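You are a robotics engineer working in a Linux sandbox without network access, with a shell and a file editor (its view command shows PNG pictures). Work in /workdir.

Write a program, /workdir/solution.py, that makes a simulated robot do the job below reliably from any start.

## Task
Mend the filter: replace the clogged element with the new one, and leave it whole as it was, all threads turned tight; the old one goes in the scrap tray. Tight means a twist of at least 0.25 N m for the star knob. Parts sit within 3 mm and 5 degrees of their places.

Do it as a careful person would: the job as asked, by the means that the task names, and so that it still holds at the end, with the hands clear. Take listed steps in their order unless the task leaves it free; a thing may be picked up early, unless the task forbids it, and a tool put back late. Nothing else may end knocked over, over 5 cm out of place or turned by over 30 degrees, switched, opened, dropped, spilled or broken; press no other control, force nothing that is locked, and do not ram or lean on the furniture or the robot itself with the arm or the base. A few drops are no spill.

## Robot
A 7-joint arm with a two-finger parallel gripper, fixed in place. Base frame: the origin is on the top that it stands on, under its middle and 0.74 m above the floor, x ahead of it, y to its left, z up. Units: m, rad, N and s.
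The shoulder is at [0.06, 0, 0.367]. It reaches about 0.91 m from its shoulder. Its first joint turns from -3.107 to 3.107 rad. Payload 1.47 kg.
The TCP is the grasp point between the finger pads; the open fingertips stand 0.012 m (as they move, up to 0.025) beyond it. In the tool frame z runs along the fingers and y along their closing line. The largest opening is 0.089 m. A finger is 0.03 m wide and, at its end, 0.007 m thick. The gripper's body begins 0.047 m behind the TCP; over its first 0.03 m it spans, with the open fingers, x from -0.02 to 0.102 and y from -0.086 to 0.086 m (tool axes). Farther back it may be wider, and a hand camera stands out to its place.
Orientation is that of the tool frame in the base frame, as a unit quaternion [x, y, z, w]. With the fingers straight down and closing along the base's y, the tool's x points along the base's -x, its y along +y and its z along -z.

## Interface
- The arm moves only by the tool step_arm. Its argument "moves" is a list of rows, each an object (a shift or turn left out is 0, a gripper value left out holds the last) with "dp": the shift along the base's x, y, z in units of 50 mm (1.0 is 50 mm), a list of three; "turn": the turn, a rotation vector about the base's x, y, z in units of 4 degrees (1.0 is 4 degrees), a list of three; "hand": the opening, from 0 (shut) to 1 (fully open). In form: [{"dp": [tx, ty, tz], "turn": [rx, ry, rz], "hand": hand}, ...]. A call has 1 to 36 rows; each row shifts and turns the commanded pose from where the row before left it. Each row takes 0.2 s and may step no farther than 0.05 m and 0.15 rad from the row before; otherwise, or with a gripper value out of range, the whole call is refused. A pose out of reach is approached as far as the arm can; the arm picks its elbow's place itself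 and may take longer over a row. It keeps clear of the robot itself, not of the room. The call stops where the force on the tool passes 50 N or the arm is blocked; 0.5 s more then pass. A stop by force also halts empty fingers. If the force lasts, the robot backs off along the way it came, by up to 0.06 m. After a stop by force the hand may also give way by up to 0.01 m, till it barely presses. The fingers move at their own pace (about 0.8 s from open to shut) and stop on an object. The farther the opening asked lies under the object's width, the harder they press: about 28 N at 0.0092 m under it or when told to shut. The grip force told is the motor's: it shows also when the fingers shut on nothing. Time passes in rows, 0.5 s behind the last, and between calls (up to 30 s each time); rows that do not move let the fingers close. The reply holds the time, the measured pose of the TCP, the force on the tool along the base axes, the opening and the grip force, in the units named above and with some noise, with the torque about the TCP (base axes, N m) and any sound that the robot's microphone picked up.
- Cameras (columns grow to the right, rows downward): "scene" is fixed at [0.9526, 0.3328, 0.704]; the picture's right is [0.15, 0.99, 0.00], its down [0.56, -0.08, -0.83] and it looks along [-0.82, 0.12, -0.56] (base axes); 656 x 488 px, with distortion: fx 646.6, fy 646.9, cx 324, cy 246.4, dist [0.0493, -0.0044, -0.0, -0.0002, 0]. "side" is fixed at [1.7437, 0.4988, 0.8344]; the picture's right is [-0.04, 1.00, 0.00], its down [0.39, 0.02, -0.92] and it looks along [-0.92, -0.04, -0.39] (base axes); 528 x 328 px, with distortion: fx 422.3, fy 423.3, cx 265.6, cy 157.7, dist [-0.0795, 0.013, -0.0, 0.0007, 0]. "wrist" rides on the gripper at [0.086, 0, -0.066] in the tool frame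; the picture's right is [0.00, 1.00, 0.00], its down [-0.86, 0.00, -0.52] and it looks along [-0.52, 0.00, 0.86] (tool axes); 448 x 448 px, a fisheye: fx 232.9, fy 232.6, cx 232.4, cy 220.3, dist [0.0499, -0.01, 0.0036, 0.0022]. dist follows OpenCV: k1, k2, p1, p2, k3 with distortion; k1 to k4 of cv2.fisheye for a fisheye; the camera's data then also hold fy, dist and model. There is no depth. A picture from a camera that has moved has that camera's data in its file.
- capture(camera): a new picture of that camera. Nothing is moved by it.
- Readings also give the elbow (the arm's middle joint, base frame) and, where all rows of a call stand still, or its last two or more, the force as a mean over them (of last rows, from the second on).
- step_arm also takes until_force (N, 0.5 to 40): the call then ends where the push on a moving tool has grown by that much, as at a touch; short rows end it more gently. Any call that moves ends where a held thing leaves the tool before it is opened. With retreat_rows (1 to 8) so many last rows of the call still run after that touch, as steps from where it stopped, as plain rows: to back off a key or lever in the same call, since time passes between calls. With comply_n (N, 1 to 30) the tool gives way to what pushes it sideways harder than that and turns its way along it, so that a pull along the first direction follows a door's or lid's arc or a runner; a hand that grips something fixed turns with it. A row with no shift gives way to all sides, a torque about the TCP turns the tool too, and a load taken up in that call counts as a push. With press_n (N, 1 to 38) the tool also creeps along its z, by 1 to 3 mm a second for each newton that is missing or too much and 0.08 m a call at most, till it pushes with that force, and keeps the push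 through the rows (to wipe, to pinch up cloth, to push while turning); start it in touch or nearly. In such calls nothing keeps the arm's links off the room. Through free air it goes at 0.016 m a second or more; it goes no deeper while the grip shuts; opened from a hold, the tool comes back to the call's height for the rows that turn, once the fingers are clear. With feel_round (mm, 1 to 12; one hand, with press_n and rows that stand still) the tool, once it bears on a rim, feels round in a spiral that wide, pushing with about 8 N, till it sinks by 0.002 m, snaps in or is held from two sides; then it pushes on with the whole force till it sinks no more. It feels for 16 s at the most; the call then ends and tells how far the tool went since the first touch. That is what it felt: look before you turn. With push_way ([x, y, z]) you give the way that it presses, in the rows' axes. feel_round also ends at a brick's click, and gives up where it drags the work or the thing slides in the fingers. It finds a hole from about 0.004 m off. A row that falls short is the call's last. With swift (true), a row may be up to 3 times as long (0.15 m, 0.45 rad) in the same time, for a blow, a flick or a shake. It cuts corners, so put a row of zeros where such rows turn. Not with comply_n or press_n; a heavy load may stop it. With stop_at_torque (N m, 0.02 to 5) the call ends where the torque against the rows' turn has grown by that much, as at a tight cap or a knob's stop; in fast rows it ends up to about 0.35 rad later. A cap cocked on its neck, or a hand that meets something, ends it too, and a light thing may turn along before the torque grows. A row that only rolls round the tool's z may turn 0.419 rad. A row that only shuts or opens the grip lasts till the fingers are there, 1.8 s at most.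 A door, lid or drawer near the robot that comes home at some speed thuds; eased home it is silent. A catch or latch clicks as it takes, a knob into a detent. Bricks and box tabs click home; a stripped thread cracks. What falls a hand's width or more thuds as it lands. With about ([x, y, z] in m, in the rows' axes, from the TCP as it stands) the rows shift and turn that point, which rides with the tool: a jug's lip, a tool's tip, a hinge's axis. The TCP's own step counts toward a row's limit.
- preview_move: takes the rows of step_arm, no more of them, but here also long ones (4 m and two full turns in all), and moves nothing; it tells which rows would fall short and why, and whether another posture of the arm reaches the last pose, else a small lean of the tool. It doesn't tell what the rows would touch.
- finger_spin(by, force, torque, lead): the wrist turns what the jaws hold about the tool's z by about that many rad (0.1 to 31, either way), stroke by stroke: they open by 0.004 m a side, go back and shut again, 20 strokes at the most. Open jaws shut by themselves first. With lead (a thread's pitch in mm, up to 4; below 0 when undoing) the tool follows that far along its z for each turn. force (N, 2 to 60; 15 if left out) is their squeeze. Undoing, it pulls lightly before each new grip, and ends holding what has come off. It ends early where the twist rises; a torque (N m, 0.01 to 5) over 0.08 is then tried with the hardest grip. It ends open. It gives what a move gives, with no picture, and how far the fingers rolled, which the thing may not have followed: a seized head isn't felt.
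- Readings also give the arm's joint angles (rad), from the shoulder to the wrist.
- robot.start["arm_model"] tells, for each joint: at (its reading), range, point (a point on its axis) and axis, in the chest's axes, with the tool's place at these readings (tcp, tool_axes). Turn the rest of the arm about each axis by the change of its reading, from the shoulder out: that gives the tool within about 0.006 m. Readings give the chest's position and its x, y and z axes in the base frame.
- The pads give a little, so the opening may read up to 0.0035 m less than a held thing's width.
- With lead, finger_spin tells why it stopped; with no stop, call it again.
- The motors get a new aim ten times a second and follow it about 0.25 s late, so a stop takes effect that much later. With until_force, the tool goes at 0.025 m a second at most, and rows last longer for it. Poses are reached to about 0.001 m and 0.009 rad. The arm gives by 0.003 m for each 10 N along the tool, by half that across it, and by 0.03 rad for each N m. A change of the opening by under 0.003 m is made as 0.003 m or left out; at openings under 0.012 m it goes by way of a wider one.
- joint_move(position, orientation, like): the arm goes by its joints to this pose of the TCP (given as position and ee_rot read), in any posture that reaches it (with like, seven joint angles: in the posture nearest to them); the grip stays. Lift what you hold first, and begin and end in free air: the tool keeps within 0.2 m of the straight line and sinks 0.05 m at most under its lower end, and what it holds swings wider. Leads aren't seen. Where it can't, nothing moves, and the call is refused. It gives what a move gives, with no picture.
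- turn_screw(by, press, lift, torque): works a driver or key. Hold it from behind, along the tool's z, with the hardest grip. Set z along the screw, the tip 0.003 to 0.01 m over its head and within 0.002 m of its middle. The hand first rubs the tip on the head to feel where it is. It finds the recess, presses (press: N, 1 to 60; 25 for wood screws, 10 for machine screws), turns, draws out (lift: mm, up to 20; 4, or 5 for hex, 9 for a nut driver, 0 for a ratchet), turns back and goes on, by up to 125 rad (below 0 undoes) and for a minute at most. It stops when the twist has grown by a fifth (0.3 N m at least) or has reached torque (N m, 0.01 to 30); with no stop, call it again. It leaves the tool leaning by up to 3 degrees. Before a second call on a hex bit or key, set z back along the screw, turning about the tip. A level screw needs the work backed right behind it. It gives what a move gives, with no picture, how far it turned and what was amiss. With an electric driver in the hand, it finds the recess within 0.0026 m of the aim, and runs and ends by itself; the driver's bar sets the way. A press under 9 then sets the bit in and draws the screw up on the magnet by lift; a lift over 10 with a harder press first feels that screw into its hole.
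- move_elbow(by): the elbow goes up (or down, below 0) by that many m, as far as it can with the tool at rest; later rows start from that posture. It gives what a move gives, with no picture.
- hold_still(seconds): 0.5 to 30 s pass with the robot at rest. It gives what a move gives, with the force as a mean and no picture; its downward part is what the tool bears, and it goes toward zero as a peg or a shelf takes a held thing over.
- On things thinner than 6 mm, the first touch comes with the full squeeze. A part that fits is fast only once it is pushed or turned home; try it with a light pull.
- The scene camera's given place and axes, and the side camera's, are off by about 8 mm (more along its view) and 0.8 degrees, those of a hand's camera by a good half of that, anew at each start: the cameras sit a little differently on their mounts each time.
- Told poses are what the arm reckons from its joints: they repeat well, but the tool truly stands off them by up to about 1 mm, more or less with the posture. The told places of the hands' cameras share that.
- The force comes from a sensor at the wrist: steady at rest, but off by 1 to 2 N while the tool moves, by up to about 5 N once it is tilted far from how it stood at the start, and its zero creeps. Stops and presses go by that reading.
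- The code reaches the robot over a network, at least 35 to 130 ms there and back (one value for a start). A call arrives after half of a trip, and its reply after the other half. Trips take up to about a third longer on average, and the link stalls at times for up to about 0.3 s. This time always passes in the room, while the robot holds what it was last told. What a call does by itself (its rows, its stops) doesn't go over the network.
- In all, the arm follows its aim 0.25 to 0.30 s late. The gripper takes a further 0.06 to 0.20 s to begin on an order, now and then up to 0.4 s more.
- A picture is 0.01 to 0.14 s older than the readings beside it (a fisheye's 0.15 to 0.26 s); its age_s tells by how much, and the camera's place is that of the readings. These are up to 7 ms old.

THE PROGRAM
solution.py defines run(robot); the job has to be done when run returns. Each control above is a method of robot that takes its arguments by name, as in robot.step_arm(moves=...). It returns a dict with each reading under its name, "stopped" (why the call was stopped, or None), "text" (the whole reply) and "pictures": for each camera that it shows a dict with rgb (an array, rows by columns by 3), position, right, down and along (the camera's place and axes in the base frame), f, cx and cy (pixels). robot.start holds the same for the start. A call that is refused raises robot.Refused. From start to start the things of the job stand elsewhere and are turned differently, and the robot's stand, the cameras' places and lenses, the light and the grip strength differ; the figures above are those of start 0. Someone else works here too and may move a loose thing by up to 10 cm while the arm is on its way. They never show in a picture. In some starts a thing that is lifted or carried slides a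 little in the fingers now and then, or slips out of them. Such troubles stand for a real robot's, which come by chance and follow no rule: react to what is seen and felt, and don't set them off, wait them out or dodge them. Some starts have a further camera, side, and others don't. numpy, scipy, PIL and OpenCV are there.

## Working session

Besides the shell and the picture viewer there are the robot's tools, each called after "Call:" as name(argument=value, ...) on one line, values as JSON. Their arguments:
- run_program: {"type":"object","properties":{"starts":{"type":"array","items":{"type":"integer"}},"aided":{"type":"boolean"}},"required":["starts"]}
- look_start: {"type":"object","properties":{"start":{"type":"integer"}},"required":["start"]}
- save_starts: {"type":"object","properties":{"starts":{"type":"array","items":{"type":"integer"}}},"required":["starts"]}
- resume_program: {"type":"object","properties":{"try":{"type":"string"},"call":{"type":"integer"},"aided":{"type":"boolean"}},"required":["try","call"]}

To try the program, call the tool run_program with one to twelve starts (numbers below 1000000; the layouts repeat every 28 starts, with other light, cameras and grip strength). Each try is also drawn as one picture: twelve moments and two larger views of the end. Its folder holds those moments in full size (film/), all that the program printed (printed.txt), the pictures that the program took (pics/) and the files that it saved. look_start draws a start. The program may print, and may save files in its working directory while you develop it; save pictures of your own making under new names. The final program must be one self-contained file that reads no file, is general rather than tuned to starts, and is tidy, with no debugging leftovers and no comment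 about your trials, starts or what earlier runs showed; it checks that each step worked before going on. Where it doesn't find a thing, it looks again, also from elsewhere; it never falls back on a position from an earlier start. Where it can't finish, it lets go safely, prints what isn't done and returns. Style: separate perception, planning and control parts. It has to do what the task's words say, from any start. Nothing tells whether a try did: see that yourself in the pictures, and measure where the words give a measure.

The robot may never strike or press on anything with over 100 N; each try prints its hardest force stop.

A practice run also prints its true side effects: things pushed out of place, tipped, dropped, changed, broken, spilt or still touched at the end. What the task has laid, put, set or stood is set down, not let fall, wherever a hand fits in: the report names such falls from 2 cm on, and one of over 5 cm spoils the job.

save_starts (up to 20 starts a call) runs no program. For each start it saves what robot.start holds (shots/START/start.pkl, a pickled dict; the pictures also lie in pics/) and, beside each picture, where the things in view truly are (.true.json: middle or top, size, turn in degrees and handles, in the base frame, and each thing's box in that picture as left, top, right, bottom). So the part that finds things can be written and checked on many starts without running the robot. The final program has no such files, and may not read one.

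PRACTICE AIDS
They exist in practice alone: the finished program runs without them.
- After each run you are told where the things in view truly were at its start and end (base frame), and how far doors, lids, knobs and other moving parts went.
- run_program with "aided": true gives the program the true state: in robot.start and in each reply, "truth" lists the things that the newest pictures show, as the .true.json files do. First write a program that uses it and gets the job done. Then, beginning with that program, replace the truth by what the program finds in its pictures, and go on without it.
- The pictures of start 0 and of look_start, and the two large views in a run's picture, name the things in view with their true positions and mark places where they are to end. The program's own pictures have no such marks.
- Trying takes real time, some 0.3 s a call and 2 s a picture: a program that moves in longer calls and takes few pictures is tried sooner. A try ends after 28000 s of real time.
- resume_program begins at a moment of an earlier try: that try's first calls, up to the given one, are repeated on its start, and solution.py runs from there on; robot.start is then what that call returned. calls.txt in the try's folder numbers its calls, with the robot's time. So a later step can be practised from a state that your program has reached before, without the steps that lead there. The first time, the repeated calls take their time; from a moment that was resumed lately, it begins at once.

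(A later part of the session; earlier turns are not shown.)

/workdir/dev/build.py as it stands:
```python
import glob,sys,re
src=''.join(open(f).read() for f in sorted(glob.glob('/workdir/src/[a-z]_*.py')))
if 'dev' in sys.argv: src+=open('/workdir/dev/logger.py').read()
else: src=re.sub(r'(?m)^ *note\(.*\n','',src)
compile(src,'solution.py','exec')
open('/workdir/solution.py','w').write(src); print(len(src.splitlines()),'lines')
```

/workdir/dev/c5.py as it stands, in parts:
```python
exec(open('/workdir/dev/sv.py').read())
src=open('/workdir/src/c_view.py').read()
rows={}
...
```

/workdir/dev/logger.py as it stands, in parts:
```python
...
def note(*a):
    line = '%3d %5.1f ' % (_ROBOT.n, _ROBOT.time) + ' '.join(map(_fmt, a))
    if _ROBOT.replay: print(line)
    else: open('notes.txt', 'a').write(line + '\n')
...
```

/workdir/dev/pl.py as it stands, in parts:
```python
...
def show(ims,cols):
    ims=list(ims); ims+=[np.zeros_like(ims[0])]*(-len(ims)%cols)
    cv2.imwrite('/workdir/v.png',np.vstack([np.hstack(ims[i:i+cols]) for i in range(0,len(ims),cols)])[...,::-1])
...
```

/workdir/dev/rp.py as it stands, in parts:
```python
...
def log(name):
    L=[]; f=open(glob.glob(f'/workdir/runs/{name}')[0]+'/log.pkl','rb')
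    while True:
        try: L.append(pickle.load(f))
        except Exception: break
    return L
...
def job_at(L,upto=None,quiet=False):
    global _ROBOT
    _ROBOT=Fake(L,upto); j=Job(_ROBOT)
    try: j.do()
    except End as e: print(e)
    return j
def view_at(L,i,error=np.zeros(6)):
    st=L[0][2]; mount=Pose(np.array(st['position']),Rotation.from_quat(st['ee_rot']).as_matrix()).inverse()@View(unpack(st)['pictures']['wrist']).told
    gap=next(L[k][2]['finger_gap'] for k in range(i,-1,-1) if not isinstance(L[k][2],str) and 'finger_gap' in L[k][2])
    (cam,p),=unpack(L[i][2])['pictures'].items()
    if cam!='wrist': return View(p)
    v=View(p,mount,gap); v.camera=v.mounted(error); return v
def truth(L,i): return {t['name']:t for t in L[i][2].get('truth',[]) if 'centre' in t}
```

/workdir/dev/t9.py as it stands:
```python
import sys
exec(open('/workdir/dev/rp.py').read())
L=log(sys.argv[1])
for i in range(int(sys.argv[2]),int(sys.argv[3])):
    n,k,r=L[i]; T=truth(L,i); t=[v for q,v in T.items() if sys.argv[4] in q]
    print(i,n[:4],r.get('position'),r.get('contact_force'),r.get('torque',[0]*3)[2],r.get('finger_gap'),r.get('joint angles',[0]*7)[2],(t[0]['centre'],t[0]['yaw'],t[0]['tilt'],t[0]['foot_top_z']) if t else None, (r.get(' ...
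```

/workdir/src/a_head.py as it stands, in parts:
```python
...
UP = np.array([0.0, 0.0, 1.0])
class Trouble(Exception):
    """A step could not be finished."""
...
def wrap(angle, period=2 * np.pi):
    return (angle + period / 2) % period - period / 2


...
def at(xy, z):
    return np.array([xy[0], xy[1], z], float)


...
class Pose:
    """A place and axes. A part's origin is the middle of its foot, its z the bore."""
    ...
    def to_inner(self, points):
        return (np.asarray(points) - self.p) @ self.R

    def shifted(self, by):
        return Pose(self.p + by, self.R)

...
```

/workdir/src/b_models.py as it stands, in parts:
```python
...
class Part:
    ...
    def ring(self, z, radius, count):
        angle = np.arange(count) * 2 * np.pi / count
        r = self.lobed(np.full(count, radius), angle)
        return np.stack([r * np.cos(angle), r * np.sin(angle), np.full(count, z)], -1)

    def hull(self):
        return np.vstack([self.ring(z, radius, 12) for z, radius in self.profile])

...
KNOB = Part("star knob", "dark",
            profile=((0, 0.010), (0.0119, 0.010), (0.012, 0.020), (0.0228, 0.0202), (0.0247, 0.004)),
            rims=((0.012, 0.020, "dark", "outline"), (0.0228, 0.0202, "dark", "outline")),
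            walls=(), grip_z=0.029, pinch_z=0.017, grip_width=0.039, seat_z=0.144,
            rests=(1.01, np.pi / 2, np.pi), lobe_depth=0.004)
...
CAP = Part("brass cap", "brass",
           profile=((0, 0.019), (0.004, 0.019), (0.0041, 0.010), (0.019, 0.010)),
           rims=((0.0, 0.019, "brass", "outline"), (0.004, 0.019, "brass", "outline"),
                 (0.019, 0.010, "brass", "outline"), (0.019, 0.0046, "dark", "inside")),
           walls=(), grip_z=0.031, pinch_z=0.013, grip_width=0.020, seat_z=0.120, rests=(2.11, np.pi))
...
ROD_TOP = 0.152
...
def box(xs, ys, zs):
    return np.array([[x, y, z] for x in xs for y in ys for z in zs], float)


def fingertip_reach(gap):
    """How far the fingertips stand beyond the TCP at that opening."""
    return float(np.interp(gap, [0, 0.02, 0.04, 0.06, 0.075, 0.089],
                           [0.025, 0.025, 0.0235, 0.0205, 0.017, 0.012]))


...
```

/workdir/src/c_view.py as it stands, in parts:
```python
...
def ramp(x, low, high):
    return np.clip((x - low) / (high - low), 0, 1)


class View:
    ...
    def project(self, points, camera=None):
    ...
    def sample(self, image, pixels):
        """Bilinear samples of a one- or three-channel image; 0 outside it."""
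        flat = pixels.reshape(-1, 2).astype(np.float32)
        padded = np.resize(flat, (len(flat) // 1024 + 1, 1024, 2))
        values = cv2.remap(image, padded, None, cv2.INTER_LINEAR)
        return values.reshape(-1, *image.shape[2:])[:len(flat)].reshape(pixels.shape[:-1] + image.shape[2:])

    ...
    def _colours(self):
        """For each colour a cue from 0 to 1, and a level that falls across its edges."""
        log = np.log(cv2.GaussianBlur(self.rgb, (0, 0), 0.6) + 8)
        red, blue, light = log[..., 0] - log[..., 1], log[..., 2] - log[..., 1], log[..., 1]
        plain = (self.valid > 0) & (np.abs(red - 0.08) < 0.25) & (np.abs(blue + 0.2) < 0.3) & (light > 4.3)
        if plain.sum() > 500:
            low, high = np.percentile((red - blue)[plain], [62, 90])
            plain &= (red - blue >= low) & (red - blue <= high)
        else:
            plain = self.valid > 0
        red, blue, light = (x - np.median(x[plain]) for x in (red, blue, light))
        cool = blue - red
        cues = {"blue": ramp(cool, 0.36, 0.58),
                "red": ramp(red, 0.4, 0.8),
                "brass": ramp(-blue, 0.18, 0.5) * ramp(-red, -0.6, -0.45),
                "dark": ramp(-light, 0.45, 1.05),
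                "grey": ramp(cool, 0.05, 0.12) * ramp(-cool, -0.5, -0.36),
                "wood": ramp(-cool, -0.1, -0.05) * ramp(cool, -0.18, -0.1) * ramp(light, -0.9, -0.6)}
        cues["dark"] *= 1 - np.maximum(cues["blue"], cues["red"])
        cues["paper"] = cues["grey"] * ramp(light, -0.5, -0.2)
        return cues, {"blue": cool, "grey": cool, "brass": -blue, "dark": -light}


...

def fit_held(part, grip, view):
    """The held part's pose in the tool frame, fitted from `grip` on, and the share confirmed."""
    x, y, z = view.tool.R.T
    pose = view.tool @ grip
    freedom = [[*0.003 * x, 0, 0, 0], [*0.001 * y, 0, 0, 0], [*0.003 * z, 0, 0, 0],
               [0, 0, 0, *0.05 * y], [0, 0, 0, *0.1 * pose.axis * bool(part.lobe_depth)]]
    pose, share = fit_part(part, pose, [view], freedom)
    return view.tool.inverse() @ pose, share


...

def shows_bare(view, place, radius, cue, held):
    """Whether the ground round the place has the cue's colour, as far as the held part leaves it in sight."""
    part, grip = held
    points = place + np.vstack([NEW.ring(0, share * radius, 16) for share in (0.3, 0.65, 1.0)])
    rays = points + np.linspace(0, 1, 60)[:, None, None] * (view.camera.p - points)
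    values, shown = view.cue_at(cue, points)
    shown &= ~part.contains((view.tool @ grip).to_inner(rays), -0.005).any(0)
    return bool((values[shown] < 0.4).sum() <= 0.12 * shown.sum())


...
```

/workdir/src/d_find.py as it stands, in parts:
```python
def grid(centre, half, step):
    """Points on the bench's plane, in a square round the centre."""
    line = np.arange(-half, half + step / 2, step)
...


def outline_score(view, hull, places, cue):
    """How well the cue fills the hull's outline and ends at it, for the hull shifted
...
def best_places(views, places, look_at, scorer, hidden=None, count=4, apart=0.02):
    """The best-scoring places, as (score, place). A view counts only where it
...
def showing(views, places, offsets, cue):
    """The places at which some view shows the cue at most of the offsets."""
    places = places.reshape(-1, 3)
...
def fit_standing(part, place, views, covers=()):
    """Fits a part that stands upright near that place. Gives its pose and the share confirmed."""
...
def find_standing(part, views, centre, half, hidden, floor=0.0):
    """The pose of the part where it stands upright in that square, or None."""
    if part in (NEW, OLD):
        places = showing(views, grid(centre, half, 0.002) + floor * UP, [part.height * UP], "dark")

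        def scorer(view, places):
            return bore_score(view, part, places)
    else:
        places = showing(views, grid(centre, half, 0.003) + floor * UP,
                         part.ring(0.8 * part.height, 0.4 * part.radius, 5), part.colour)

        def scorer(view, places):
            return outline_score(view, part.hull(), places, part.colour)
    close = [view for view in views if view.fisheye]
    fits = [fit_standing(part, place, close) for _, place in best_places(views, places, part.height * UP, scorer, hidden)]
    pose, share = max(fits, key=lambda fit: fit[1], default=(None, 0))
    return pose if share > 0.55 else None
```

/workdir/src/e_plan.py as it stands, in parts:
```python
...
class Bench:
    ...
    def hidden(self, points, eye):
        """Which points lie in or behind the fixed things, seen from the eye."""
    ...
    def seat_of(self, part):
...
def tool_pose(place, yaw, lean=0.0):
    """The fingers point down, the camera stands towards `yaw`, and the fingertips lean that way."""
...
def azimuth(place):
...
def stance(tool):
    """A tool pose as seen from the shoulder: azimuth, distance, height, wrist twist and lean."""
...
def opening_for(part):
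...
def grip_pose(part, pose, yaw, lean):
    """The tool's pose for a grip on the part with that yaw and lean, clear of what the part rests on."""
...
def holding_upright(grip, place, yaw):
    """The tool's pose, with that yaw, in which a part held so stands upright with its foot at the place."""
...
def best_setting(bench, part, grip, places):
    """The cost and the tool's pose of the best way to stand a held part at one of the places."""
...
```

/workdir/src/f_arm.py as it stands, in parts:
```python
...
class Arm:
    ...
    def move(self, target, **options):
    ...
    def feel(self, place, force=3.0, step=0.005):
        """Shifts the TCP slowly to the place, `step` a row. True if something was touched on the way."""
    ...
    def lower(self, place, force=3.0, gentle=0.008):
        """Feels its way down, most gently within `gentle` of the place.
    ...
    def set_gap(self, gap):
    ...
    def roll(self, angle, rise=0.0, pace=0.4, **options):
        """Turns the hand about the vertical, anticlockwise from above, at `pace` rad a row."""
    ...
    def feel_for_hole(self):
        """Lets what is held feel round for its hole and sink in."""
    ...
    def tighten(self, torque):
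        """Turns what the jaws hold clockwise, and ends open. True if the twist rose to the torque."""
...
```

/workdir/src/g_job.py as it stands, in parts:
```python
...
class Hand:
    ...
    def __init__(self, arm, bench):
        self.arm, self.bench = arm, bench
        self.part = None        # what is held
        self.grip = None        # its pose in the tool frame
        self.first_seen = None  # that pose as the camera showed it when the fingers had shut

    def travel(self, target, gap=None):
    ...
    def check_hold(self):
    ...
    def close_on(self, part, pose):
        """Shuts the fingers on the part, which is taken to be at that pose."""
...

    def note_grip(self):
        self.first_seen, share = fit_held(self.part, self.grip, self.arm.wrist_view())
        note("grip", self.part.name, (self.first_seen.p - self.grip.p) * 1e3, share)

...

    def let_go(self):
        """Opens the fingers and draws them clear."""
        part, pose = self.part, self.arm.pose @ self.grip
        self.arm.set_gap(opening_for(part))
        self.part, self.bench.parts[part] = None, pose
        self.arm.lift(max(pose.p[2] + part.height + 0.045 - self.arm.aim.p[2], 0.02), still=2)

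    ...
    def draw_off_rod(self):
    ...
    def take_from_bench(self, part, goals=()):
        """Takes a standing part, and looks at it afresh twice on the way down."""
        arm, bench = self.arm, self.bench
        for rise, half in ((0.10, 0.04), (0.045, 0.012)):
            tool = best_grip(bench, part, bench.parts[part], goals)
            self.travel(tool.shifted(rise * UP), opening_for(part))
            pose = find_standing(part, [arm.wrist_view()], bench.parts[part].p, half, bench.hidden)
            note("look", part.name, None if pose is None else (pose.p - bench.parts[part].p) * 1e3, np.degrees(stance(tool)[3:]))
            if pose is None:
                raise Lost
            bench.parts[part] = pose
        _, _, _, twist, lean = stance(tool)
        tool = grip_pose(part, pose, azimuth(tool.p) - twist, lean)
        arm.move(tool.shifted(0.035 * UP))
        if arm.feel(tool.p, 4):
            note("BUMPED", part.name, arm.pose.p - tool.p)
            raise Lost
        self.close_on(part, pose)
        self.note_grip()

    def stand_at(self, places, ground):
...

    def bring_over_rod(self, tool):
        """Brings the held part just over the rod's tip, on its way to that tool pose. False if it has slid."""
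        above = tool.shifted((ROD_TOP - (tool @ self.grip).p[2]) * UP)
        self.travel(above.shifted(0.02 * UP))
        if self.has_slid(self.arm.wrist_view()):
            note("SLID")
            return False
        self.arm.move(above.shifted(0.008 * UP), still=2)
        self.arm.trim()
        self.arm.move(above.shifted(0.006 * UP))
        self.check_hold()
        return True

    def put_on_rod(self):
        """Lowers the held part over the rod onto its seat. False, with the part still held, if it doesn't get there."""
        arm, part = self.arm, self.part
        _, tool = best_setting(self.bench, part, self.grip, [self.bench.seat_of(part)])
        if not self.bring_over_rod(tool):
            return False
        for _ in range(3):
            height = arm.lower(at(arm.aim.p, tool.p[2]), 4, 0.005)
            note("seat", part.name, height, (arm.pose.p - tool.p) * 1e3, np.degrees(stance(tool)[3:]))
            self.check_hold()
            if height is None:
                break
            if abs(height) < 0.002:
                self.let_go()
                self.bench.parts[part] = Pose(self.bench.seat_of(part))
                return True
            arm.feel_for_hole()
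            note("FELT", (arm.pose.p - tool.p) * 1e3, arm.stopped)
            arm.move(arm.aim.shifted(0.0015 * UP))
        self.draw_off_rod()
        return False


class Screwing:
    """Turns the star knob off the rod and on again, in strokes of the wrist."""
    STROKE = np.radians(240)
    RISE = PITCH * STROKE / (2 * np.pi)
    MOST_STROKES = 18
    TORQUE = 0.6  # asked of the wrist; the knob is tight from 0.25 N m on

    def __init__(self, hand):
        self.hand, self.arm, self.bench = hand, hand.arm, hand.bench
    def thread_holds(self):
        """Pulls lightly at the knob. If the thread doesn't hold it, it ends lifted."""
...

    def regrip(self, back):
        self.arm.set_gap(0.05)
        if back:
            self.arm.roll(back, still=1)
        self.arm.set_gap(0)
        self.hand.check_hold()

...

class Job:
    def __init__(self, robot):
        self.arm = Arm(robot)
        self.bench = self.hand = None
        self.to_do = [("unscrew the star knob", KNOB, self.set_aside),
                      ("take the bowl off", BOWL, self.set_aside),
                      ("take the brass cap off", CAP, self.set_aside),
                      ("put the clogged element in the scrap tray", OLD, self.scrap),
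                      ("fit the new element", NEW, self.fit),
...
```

```bash
cd /workdir; cut -c1-140 runs/022_start92/notes.txt; for s in 91 106 88; do echo == $s; cut -c1-140 runs/022_start$s/notes.txt | sed -n '7,22p'; done
```

```text
 18  21.1 survey [0.4375 0.4105 0.1440] 0.745 [0.2704 0.2706 0.0000] [0.6034 0.3932 0.0000]
 71 121.3 undone 9 0.039
 77 133.8 stand star knob 0.000 [0.0000 -0.0569]
 88 158.9 stand filter bowl 0.000 [0.0000 -0.0458]
 99 179.7 stand brass cap 0.000 [29.98 -0.01]
110 206.1 stand clogged element -0.000 [0.0000 -0.0592]
114 212.4 look new element [0.72 -1.24 0.00] [0.0000 0.0000]
116 214.2 look new element [-0.4062 0.0295 0.0000] [0.0000 0.0000]
120 219.3 grip new element [0.7198 0.3982 0.9989] 0.849
122 222.2 slide? new element [-3.82 -0.00 1.11] 0.648 1.960
122 222.2 SLID
127 230.7 stand new element -0.000 [-30.00 0.07]
131 235.1 look new element [-0.47 1.02 -0.00] [-30.01 0.00]
133 236.9 look new element [0.3458 -0.1161 0.0000] [-30.00 0.00]
137 242.0 grip new element [-0.31 0.57 1.56] 0.857
139 245.1 slide? new element [-0.2512 0.0047 -0.0092] 0.732 0.160
143 255.0 seat new element -0.000 [0.9291 0.5310 -0.1000] [0.0000 0.0000]
147 260.9 look brass cap [-0.40 1.02 0.00] [45.01 0.00]
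149 262.8 look brass cap [-0.5464 0.2588 0.0000] [45.00 0.00]
153 267.4 grip brass cap [-0.11 0.74 1.40] 0.769
155 271.0 slide? brass cap [-0.3272 0.0069 0.3420] 0.808 0.099
158 274.5 seat brass cap 0.030 [0.25 -0.65 30.30] [0.0000 0.0156]
159 278.7 FELT [0.0510 -0.6452 -0.1997] stopped in row 3: it sank and bears again, or is held from two sides; the commanded pose is now the 
161 281.2 seat brass cap -0.000 [0.1510 -0.5452 -0.2997] [0.0000 0.0156]
165 286.1 look filter bowl [-0.96 1.55 0.00] [-0.0143 0.0000]
167 288.0 look filter bowl [0.3148 -0.4107 0.0000] [0.0000 0.0000]
171 292.9 grip filter bowl [3.17 0.39 2.20] 0.873
173 295.9 slide? filter bowl [-1.10 0.08 -0.49] 0.962 0.476
177 305.6 seat filter bowl 0.001 [0.3505 -0.1371 0.5001] [0.0000 0.1110]
181 310.9 look star knob [-0.0180 0.7294 0.0000] [-0.0113 0.0000]
183 312.8 look star knob [0.1107 -0.0352 0.0000] [-1.78 0.00]
187 317.9 grip star knob [1.17 0.56 0.28] 0.667
189 323.5 slide? star knob [3.09 0.09 0.08] 0.821 3.336
189 323.5 SLID
194 333.4 stand star knob 0.004 [0.0000 0.0640]
198 337.5 look star knob [0.0208 -0.1403 -0.0000] [0.3703 0.0000]
200 339.3 look star knob [0.2710 -0.1863 0.0000] [0.0068 0.0000]
204 343.7 grip star knob [1.99 0.33 -0.40] 0.667
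206 349.2 slide? star knob [2.62 0.16 -1.82] 0.811 0.497
209 353.7 knob down -0.001
248 435.2 snug 10 stopped in row 2: the torque grew by the amount asked; the commanded pose is now the measured one 0.142
249 447.9 tight True the twist at the wrist rose to the torque asked for
== 91
120 214.4 look new element [0.9998 0.1517 0.0000] [0.00 12.00]
122 216.2 look new element [-0.0779 0.0850 -0.0000] [0.00 12.00]
126 221.0 grip new element [-1.66 -1.07 0.87] 0.719
128 223.9 slide? new element [-3.34 -0.16 0.95] 0.596 1.911
128 223.9 SLID
133 232.6 stand new element 0.000 [0.00 12.18]
137 237.0 look new element [0.31 -1.36 0.00] [0.0178 0.0000]
139 238.8 look new element [0.0096 0.1437 -0.0000] [0.0000 0.0000]
143 243.7 grip new element [-2.39 -1.14 1.74] 0.857
145 247.2 slide? new element [-3.56 -0.15 0.01] 0.660 2.495
145 247.2 SLID
150 256.2 stand new element -0.000 [0.0000 0.1999]
154 260.4 look new element [-0.6258 -0.8337 0.0000] [0.0143 0.0000]
156 262.2 look new element [0.3277 -0.1792 0.0000] [0.0000 0.0000]
160 267.1 grip new element [-2.44 -1.17 1.65] 0.879
162 270.6 slide? new element [-3.45 -0.09 0.13] 0.667 2.257
== 106
105 182.9 SEARCH brass cap [0.0897 0.4511 0.0000]
107 189.0 look brass cap [0.8123 0.2170 -0.0000] [0.0000 0.0000]
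109 190.8 look brass cap [-0.0511 0.0158 0.0000] [0.0000 0.0000]
113 195.3 grip brass cap [-4.97 -1.04 5.45] 0.878
118 202.9 stand brass cap -0.000 [0.0000 -0.0891]
129 228.8 stand clogged element 0.000 [0.00 12.09]
133 235.5 look new element [1.11 0.28 0.00] [-15.00 0.00]
135 237.3 look new element [0.5880 -0.2454 0.0000] [-15.00 0.00]
139 242.2 grip new element [-3.17 -0.91 1.28] 0.795
141 245.9 slide? new element [2.80 -0.30 -1.09] 0.716 1.382
145 255.7 seat new element -0.000 [0.4053 0.3706 -0.0004] [0.0000 -0.0990]
149 261.1 look brass cap [1.24 0.51 -0.00] [0.0069 0.0000]
151 262.9 look brass cap None [0.0000 0.0000]
160 275.6 SEARCH brass cap [0.1066 0.5036 0.0000]
162 282.5 look brass cap None [30.00 0.00]
171 294.3 SEARCH brass cap [0.1067 0.5040 0.0000]
== 88
119 223.4 look new element [0.1733 0.8376 -0.0000] [-45.00 0.00]
121 225.4 look new element [0.3228 0.1094 0.0000] [-45.00 0.00]
125 230.6 grip new element [-2.23 -0.45 1.51] 0.906
127 234.0 slide? new element [-3.76 0.03 0.84] 0.723 1.998
127 234.0 SLID
132 242.9 stand new element 0.000 [-29.99 0.09]
136 247.4 look new element [0.0720 -0.0688 -0.0000] [-29.99 0.00]
138 249.4 look new element [-0.3707 0.2287 -0.0000] [-30.00 0.00]
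142 254.6 grip new element [-2.06 -0.48 1.63] 0.902
144 257.8 slide? new element [-3.53 -0.02 0.68] 0.683 2.048
144 257.8 SLID
149 266.7 stand new element 0.000 [-29.96 0.00]
153 271.1 look new element [0.53 -1.08 -0.00] [-30.00 0.00]
155 273.1 look new element [-0.0751 0.1517 0.0000] [-30.00 0.00]
159 278.3 grip new element [-2.39 -0.44 1.53] 0.862
161 281.5 slide? new element [-3.47 0.12 0.99] 0.677 2.089
```

```bash
cd /workdir && sed -n 1,8p runs/022_start106/notes.txt | cut -c1-250; python3 dev/t9.py 022_start106 90 99 cap | cut -c1-220; python3 - <<'E'
exec(open('/workdir/dev/rp.py').read())
def crop(n,i,box=(120,100,350,330)):
    v=view_at(log(n),i); return cv2.resize(v.rgb[box[1]:box[3],box[0]:box[2]].astype(np.uint8),(380,380),interpolation=cv2.INTER_CUBIC)
show([crop('022_start92',120),crop('022_start92',122),crop('022_start92',187),crop('022_start92',189),crop('022_start88',125),crop('022_start88',127),crop('022_start106',149),crop('022_start106',151),crop('022_start92',153),crop('022_start92',155),crop('022_start92',171),crop('022_start92',173)],4)
E
```

```text
 18  19.7 survey [0.2291 0.5493 0.1440] 0.666 [0.2491 0.7654 0.0000] [0.3256 0.2709 0.0000]
 71 118.9 undone 9 0.038
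 77 131.2 stand star knob 0.001 [0.0000 0.1061]
 88 155.8 stand filter bowl 0.001 [0.0000 0.0000]
 95 169.7 TRAVEL STOPPED stopped in row 7: the held thing left the tool; the commanded pose is now the measured one
 96 170.5 SLIPPED brass cap [0.0886 0.4498 0.1430]
105 182.9 SEARCH brass cap [0.0897 0.4511 0.0000]
107 189.0 look brass cap [0.8123 0.2170 -0.0000] [0.0000 0.0000]
90 step [0.2587, 0.3799, 0.1485] [0.1, 0.1, -0.1] 0.0 0.0864 0.237 ([0.23, 0.55, 0.13], -90.0, 0, [0.12, 0.139]) 
91 step [0.2293, 0.5496, 0.2011] [0.2, 0.1, -0.1] 0.0 0.0484 0.312 ([0.23, 0.55, 0.13], -90.0, 0, [0.12, 0.139]) 
92 step [0.2296, 0.5497, 0.151] [-0.1, 0.2, 0.2] -0.01 0.048 0.291 ([0.23, 0.55, 0.13], -90.0, 0, [0.12, 0.139]) 
93 step [0.2296, 0.5498, 0.1513] [-0.4, 0.2, 0.5] 0.0 0.0196 0.291 ([0.23, 0.55, 0.13], -90.0, 0, [0.12, 0.139]) 
94 step [0.2296, 0.5499, 0.1981] [0.0, 0.0, -1.1] 0.0 0.0196 0.314 ([0.23, 0.55, 0.177], -90.0, 0, [0.167, 0.186]) 
95 step [0.0886, 0.4499, 0.1432] [-0.1, 0.4, 0.3] 0.0 0.0 0.442 ([0.091, 0.452, 0.01], -79.0, 0, [0.0, 0.019]) stopped in row 7: th
96 step [0.0886, 0.4498, 0.143] [0.0, -0.2, 0.2] 0.0 0.0 0.442 ([0.091, 0.452, 0.01], -79.0, 0, [0.0, 0.019]) 
97 step [0.0884, 0.4497, 0.3302] [-0.1, 0.2, -0.1] 0.0 0.0888 0.623 ([0.091, 0.452, 0.01], -79.0, 0, [0.0, 0.019]) 
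98 step [0.0884, 0.4497, 0.3302] [0.0, 0.3, -0.1] 0.0 0.0888 0.623 ([0.091, 0.452, 0.01], -79.0, 0, [0.0, 0.019]) 
```

View /workdir/v.png

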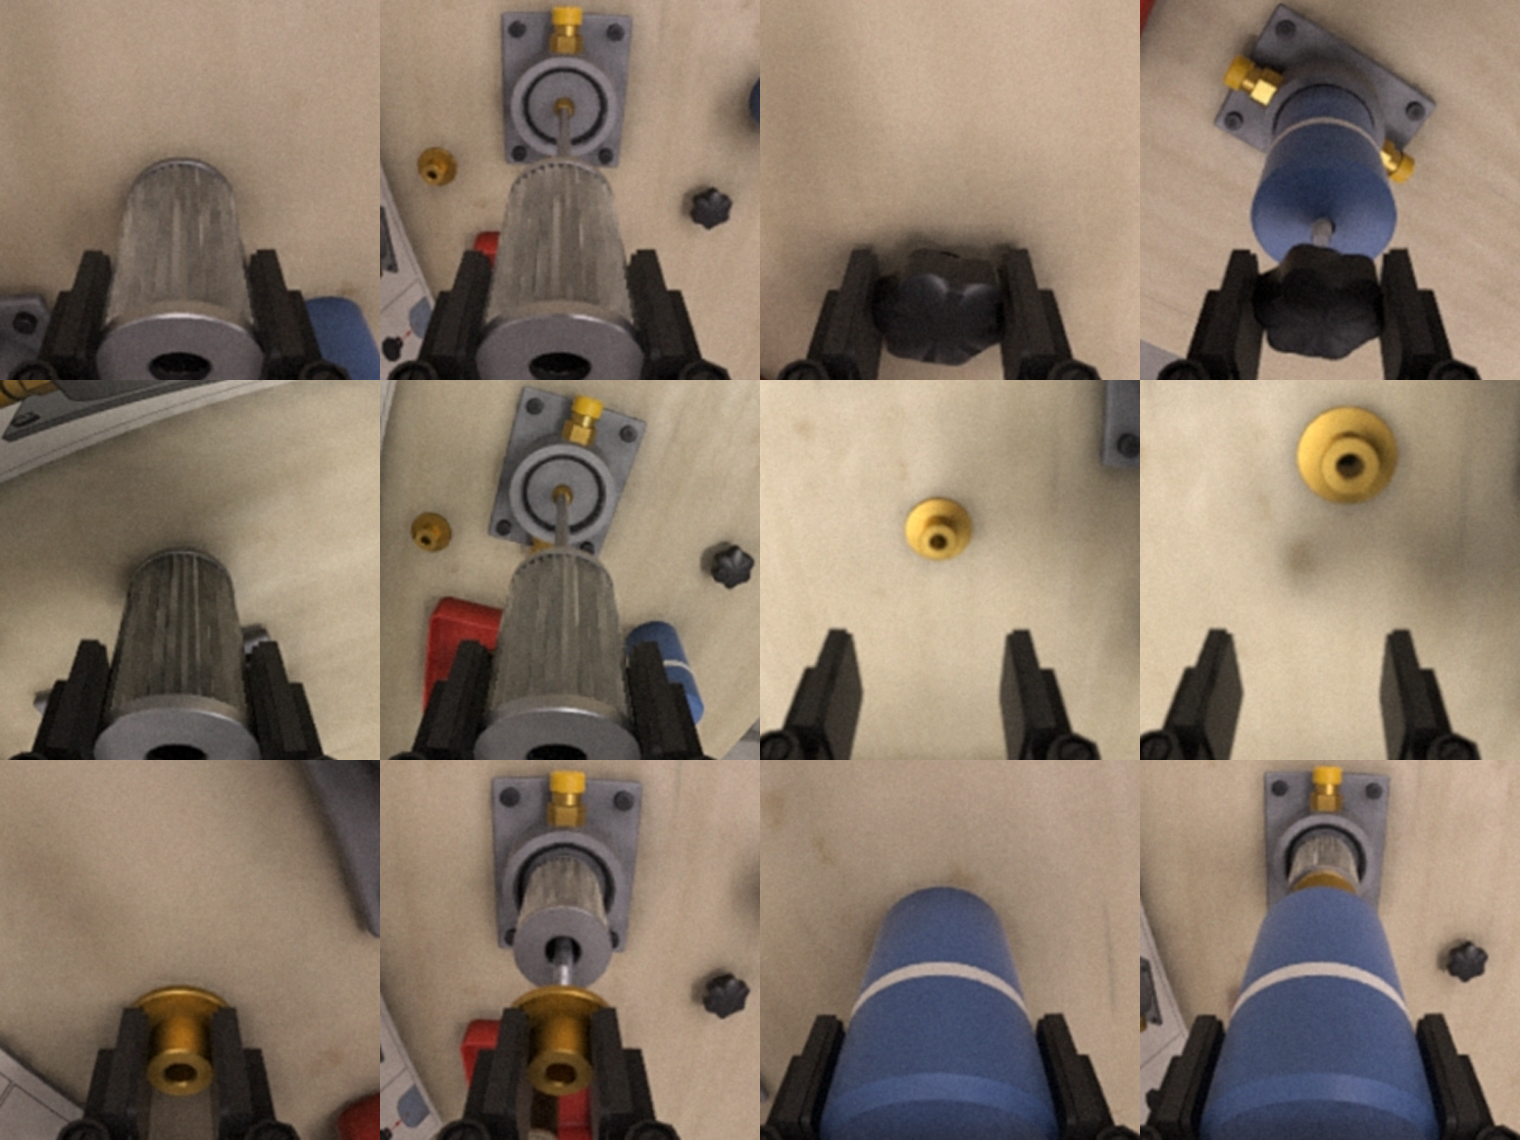

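```bash
cd /workdir && cat > dev/slides.py <<'E'
# true in-hand changes and moves of loose things: slides.py RUNGLOB...
import sys,os
exec(open('/workdir/dev/rp.py').read())
for d in sorted(sum((glob.glob('/workdir/runs/'+p) for p in sys.argv[1:]),[])):
    L=log(os.path.basename(d)); prev={}; out=[]; last={}
    for i,(n,k,r) in enumerate(L):
        if isinstance(r,str) or 'position' not in r: continue
        tool=Pose(np.array(r['position']),Rotation.from_quat(r['ee_rot']).as_matrix()); cur={}
        for name,t in truth(L,i).items():
            c=np.array(t['centre']); rel=tool.to_inner(c); nm=name.split()[-1][:4]+name[0]
            held=r['grasp_force']>5 and r['finger_gap']>0.01 and np.hypot(*rel[:2])<0.03 and -0.01<rel[2]<0.05 and abs(r['finger_gap']-t['size'][0]*(0.52 if 'cap' in name else 1))<0.005
            if held:
                cur[name]=(rel,t['tilt'])
                if name in prev:
                    dd=rel-prev[name][0]
                    if np.abs(dd).max()>0.0019 or abs(t['tilt']-prev[name][1])>1: out.append(f"{i}:{nm} slid {(dd*1e3).round(1)} tilt {t['tilt']} z{c[2]:.2f}")
            elif name in last and (np.linalg.norm(c-last[name])>0.008) and not last.get(name+'h'): out.append(f"{i}:{nm} MOVED {((c-last[name])*1e3).round()} tilt {t['tilt']} tcp-dist {np.linalg.norm(tool.p-last[name]):.2f}")
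            elif name in prev and r['finger_gap']<0.01: out.append(f"{i}:{nm} FELL from {last[name]*1e3} to {c*1e3} tilt {t['tilt']} tcp {(tool.p*1e3).round()}")
            last[name]=c; last[name+'h']=held
        prev=cur
    print(os.path.basename(d),' | '.join(out))
E
python3 dev/slides.py '022_*' '012_*'; python3 - <<'E'
exec(open('/workdir/dev/rp.py').read())
L=log('022_start106')
for i,p in ((149,(213,207)),(151,(300,200))):
    v=view_at(L,i); c=np.array(truth(L,i)['brass end cap']['centre']); px=v.project(at(c,0.004)+CAP.ring(0,0.014,8))
    print(v.sample(v.levels['brass'],px),v.sample(v.cues['brass'],px),v.sample(v.levels['dark'],px), v.sample(v.levels['blue'],px))
    print(fit_standing(CAP,at(c,0),[v])[1])
E
```

```text
012_start1 
012_start5 202:knobs slid [0.7 0.3 0.3] tilt 5 z0.17 | 212:knobs slid [-0.3 -0.5  0.7] tilt 7 z0.17 | 215:knobs slid [-0.4  0.   0.1] tilt 0 z0.16
012_start8 133:leafc MOVED [-119.  141.   11.] tilt 8 tcp-dist 0.20
022_start106 95:capb FELL from [230. 550. 177.] to [ 91. 452.  10.] tilt 0 tcp [ 89. 450. 143.] | 150:capb MOVED [18. 55.  0.] tilt 0 tcp-dist 0.07
022_start88 245:elemn FELL from [ 119. -540.   40.] to [ 153. -533.   40.] tilt 0 tcp [ 166. -570.  244.]
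022_start91 
022_start92 188:knobs slid [0.1 0.3 2.5] tilt 0 z0.18 | 190:knobs slid [0.1 0.1 2. ] tilt 0 z0.11
[0.07 0.3  0.59 0.51 0.62 0.61 0.49 0.21] [0.   0.38 1.   1.   1.   1.   0.98 0.12] [ 0.31  0.54  0.28 -0.11 -0.04  0.4   0.12  0.16] [-0.11 -0.43 -0.76 -0.62 -0.76 -0.77 -0.61 -0.28]
0.9385964912280702
[0.01 0.01 0.46 0.5  0.55 0.52 0.54 0.17] [0.   0.   0.87 0.99 1.   1.   1.   0.07] [ 0.21  0.15  0.17 -0.1  -0.05  0.14  0.29  0.33] [-0.03 -0.02 -0.62 -0.62 -0.69 -0.68 -0.69 -0.21]
0.8487394957983193
```

```bash
cd /workdir
python3 - <<'E'
exec(open('/workdir/dev/rp.py').read())
L=log('022_start106'); j=job_at(L,18); b=j.bench
v=view_at(L,162,j.arm.mount_error); c=at(truth(L,162)['brass end cap']['centre'],0)
places=showing([v],grid(c,0.04,0.003),CAP.ring(0.8*CAP.height,0.4*CAP.radius,5),'brass'); print(len(places))
print(best_places([v],places,CAP.height*UP,lambda view,places: outline_score(view,CAP.hull(),places,'brass'),b.hidden),b.hidden(c[None]+CAP.height*UP,v.camera.p),c, b.leaflet)
print(fit_standing(CAP,c,[v]))
show([v.rgb.astype(np.uint8),(np.stack([v.cues['brass'],v.cues['wood'],v.valid],-1)*255).astype(np.uint8)],2)
E
```

```text
 18  19.7 survey [0.2291 0.5493 0.1440] 0.666 [0.2491 0.7654 0.0000] [0.3256 0.2709 0.0000]
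end of log
33
[(0.3598009164516742, array([0.12, 0.51, 0.  ]))] [False] [0.11 0.51 0.  ] Pose(p=array([0.48, 0.6 , 0.  ]), R=array([[-0.19,  0.98,  0.  ],
       [-0.98, -0.19,  0.  ],
       [ 0.  ,  0.  ,  1.  ]]))
(Pose(p=array([0.11, 0.5 , 0.  ]), R=array([[ 1.  , -0.07,  0.  ],
       [ 0.07,  1.  ,  0.  ],
       [ 0.  ,  0.  ,  1.  ]])), 0.7264957264957265)
```

View /workdir/v.png

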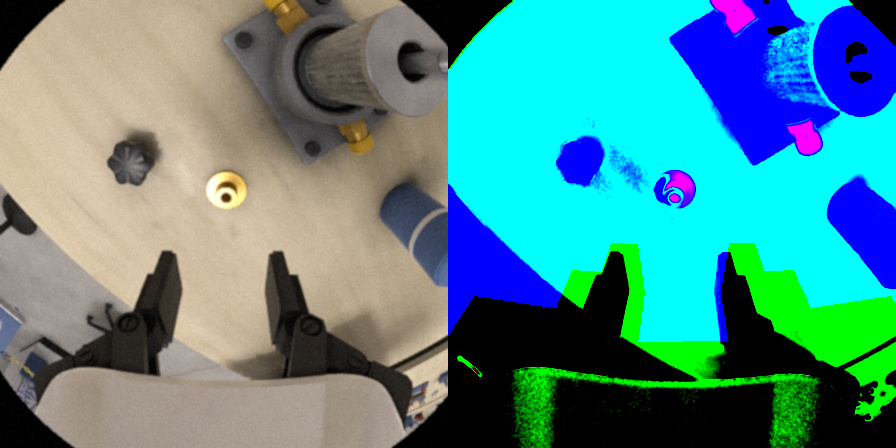

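```bash
cd /workdir && python3 - <<'E'
import re
s=open('src/c_view.py').read()
a=s.index('def fit_held('); b=s.index('def shows_bare(')
s=s[:a]+s[b:]
s=s.replace('''"brass": ramp(-blue, 0.18, 0.5) * ramp(-red, -0.6, -0.45),''','''"brass": np.maximum(ramp(-blue, 0.15, 0.4) * ramp(-red, -0.6, -0.45), glare),''')
s=s.replace('''        cool = blue - red
''','''        cool, glare = blue - red, ramp(light, 0.15, 0.25) * ramp(self.rgb[..., 0], 235, 250)
''')
open('src/c_view.py','w').write(s)
s=open('src/d_find.py').read()
s=s.replace('''    fits = [fit_standing(part, place, close) for _, place in best_places(views, places, part.height * UP, scorer, hidden)]
''','''    places = [place for _, place in best_places(views, places, part.height * UP, scorer, hidden)]
    fits = [fit_standing(part, place, close) for place in places + [at(centre, floor)]]
''')
open('src/d_find.py','w').write(s)

s=open('src/g_job.py').read()
s=s.replace('''        self.part = None        # what is held
        self.grip = None        # its pose in the tool frame
        self.first_seen = None  # that pose as the camera showed it when the fingers had shut
''','''        self.part = None  # what is held
        self.grip = None  # its pose in the tool frame
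''')
a=s.index('    def note_grip('); b=s.index('    def let_go(')
s=s[:a]+s[b:]
s=s.replace("        self.note_grip()\n","")
a=s.index('    def bring_over_rod('); b=s.index('class Screwing')
s=s[:a]+'''    def bring_over_rod(self, tool):
        """Brings the held part over the rod's tip, on its way to that tool pose."""
        above = tool.shifted((ROD_TOP + 0.018 - (tool @ self.grip).p[2]) * UP)
        self.travel(above)
        self.arm.move(above)
        self.check_hold()

    def put_on_rod(self):
        """Lowers the held part over the rod. True if it then sits on its seat."""
        arm, part, seat = self.arm, self.part, self.bench.seat_of(self.part)
        _, tool = best_setting(self.bench, part, self.grip, [seat])
        self.bring_over_rod(tool)
        height = arm.lower(tool.p, 4)
        note("seat", part.name, height, (arm.pose.p - tool.p) * 1e3, np.degrees(stance(tool)[3:]))
        self.check_hold()
        for _ in range(2):
            if height is not None and height > 0.006:
                arm.feel_for_hole()
                note("FELT", (arm.pose.p - tool.p) * 1e3, arm.stopped)
                self.check_hold()
                arm.move(arm.aim.shifted(0.0015 * UP))
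                height = arm.lower(at(arm.aim.p, tool.p[2]), 4)
                self.check_hold()
        if height is None or part.seat_z + height > ROD_TOP - 0.005:
            self.draw_off_rod()
            return False
        self.let_go()
        return self.sits_home(part)

    def sits_home(self, part):
        """Measures by touch, with a finger on either side of the rod, whether the part is down on its seat."""
        arm, gap, seat = self.arm, 0.015, self.bench.seat_of(part)
        top = seat + (part.height + fingertip_reach(gap)) * UP
        self.travel(tool_pose(at(seat, max(top[2] + 0.02, ROD_TOP + 0.045)), azimuth(seat)), gap)
        height = arm.lower(top, 3, 0.005)
        note("probe", part.name, None if height is None else height * 1e3)
        arm.move(Pose(at(seat, max(top[2] + 0.02, ROD_TOP + 0.045)), arm.aim.R))
        self.bench.parts[part] = Pose(seat + (height or 0.0) * UP)
        if height is None:
            raise Lost
        return abs(height) < 0.002


'''+s[b:]
a=s.index('    def regrip(self'); b=s.index('class Job')
s=s[:a]+'''    def regrip(self, back=0.0, rise=0.0):
        self.arm.set_gap(0.05)
        if back:
            self.arm.roll(back, rise, still=1)
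        self.arm.set_gap(0)
        self.hand.check_hold()

    def undo(self):
        """Ends with the knob in the hand, clear of the rod."""
        arm, hand, knob = self.arm, self.hand, self.bench.parts[KNOB]
        yaw = azimuth(knob.p) - self.STROKE / 2
        tool = grip_pose(KNOB, knob, yaw + wrap(knob.yaw + np.pi / 12 - yaw, np.pi / 6), 0)
        hand.travel(tool.shifted(0.04 * UP), opening_for(KNOB))
        if arm.feel(tool.p, 4):
            raise Trouble("the fingers do not get round the star knob")
        hand.close_on(KNOB, knob)
        for stroke in range(self.MOST_STROKES):
            arm.roll(self.STROKE, self.RISE)
            if not self.thread_holds():
                note("undone", stroke + 1, arm.gap)
                return hand.draw_off_rod()
            self.regrip(-self.STROKE)
        raise Trouble("the star knob does not come off")

    def start_thread(self, tool):
        """Sets the held knob on the rod's tip and turns it till the thread holds it."""
        arm = self.arm
        for attempt in range(4):
            self.hand.bring_over_rod(tool)
            height = arm.lower(tool.p, 2.5, 0.012)
            note("knob down", None if height is None else height * 1e3)
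            self.hand.check_hold()
            if height is None:
                break
            if attempt % 2:
                self.regrip()  # let go for a moment, a cocked knob settles straight
            arm.roll(-self.STROKE, -self.RISE, stop_at_torque=0.15)
            if self.thread_holds():
                return True
            note("NOT CAUGHT")
        self.hand.draw_off_rod()
        return False

    def do_up(self):
        """Screws the held knob on tight. False, with the knob still held, if the thread doesn't take it."""
        arm, hand, axis = self.arm, self.hand, self.bench.axis
        tool = holding_upright(hand.grip, at(axis, ROD_TOP), azimuth(axis) + self.STROKE / 2)
        if tool.axis[2] > -0.999 or not self.start_thread(tool):
            return False
        for stroke in range(1, self.MOST_STROKES):
            level = tool.p[2] - min(stroke * self.RISE, ROD_TOP - KNOB.seat_z)
            self.regrip(self.STROKE, level - arm.aim.p[2])
            if not arm.roll(-self.STROKE, -self.RISE, stop_at_torque=0.15):
                break
        note("snug", stroke + 1, arm.stopped, (arm.pose @ hand.grip).p[2])
        tight = any(arm.tighten(self.TORQUE) for _ in range(3))
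        note("tight", tight, arm.stopped)
        hand.let_go()
        if not tight or not hand.sits_home(KNOB):
            raise Trouble("the star knob does not get tight on the bowl")
        return True


'''+s[b:]
open('src/g_job.py','w').write(s)
E
python3 dev/build.py dev
```

```text
1341 lines
```

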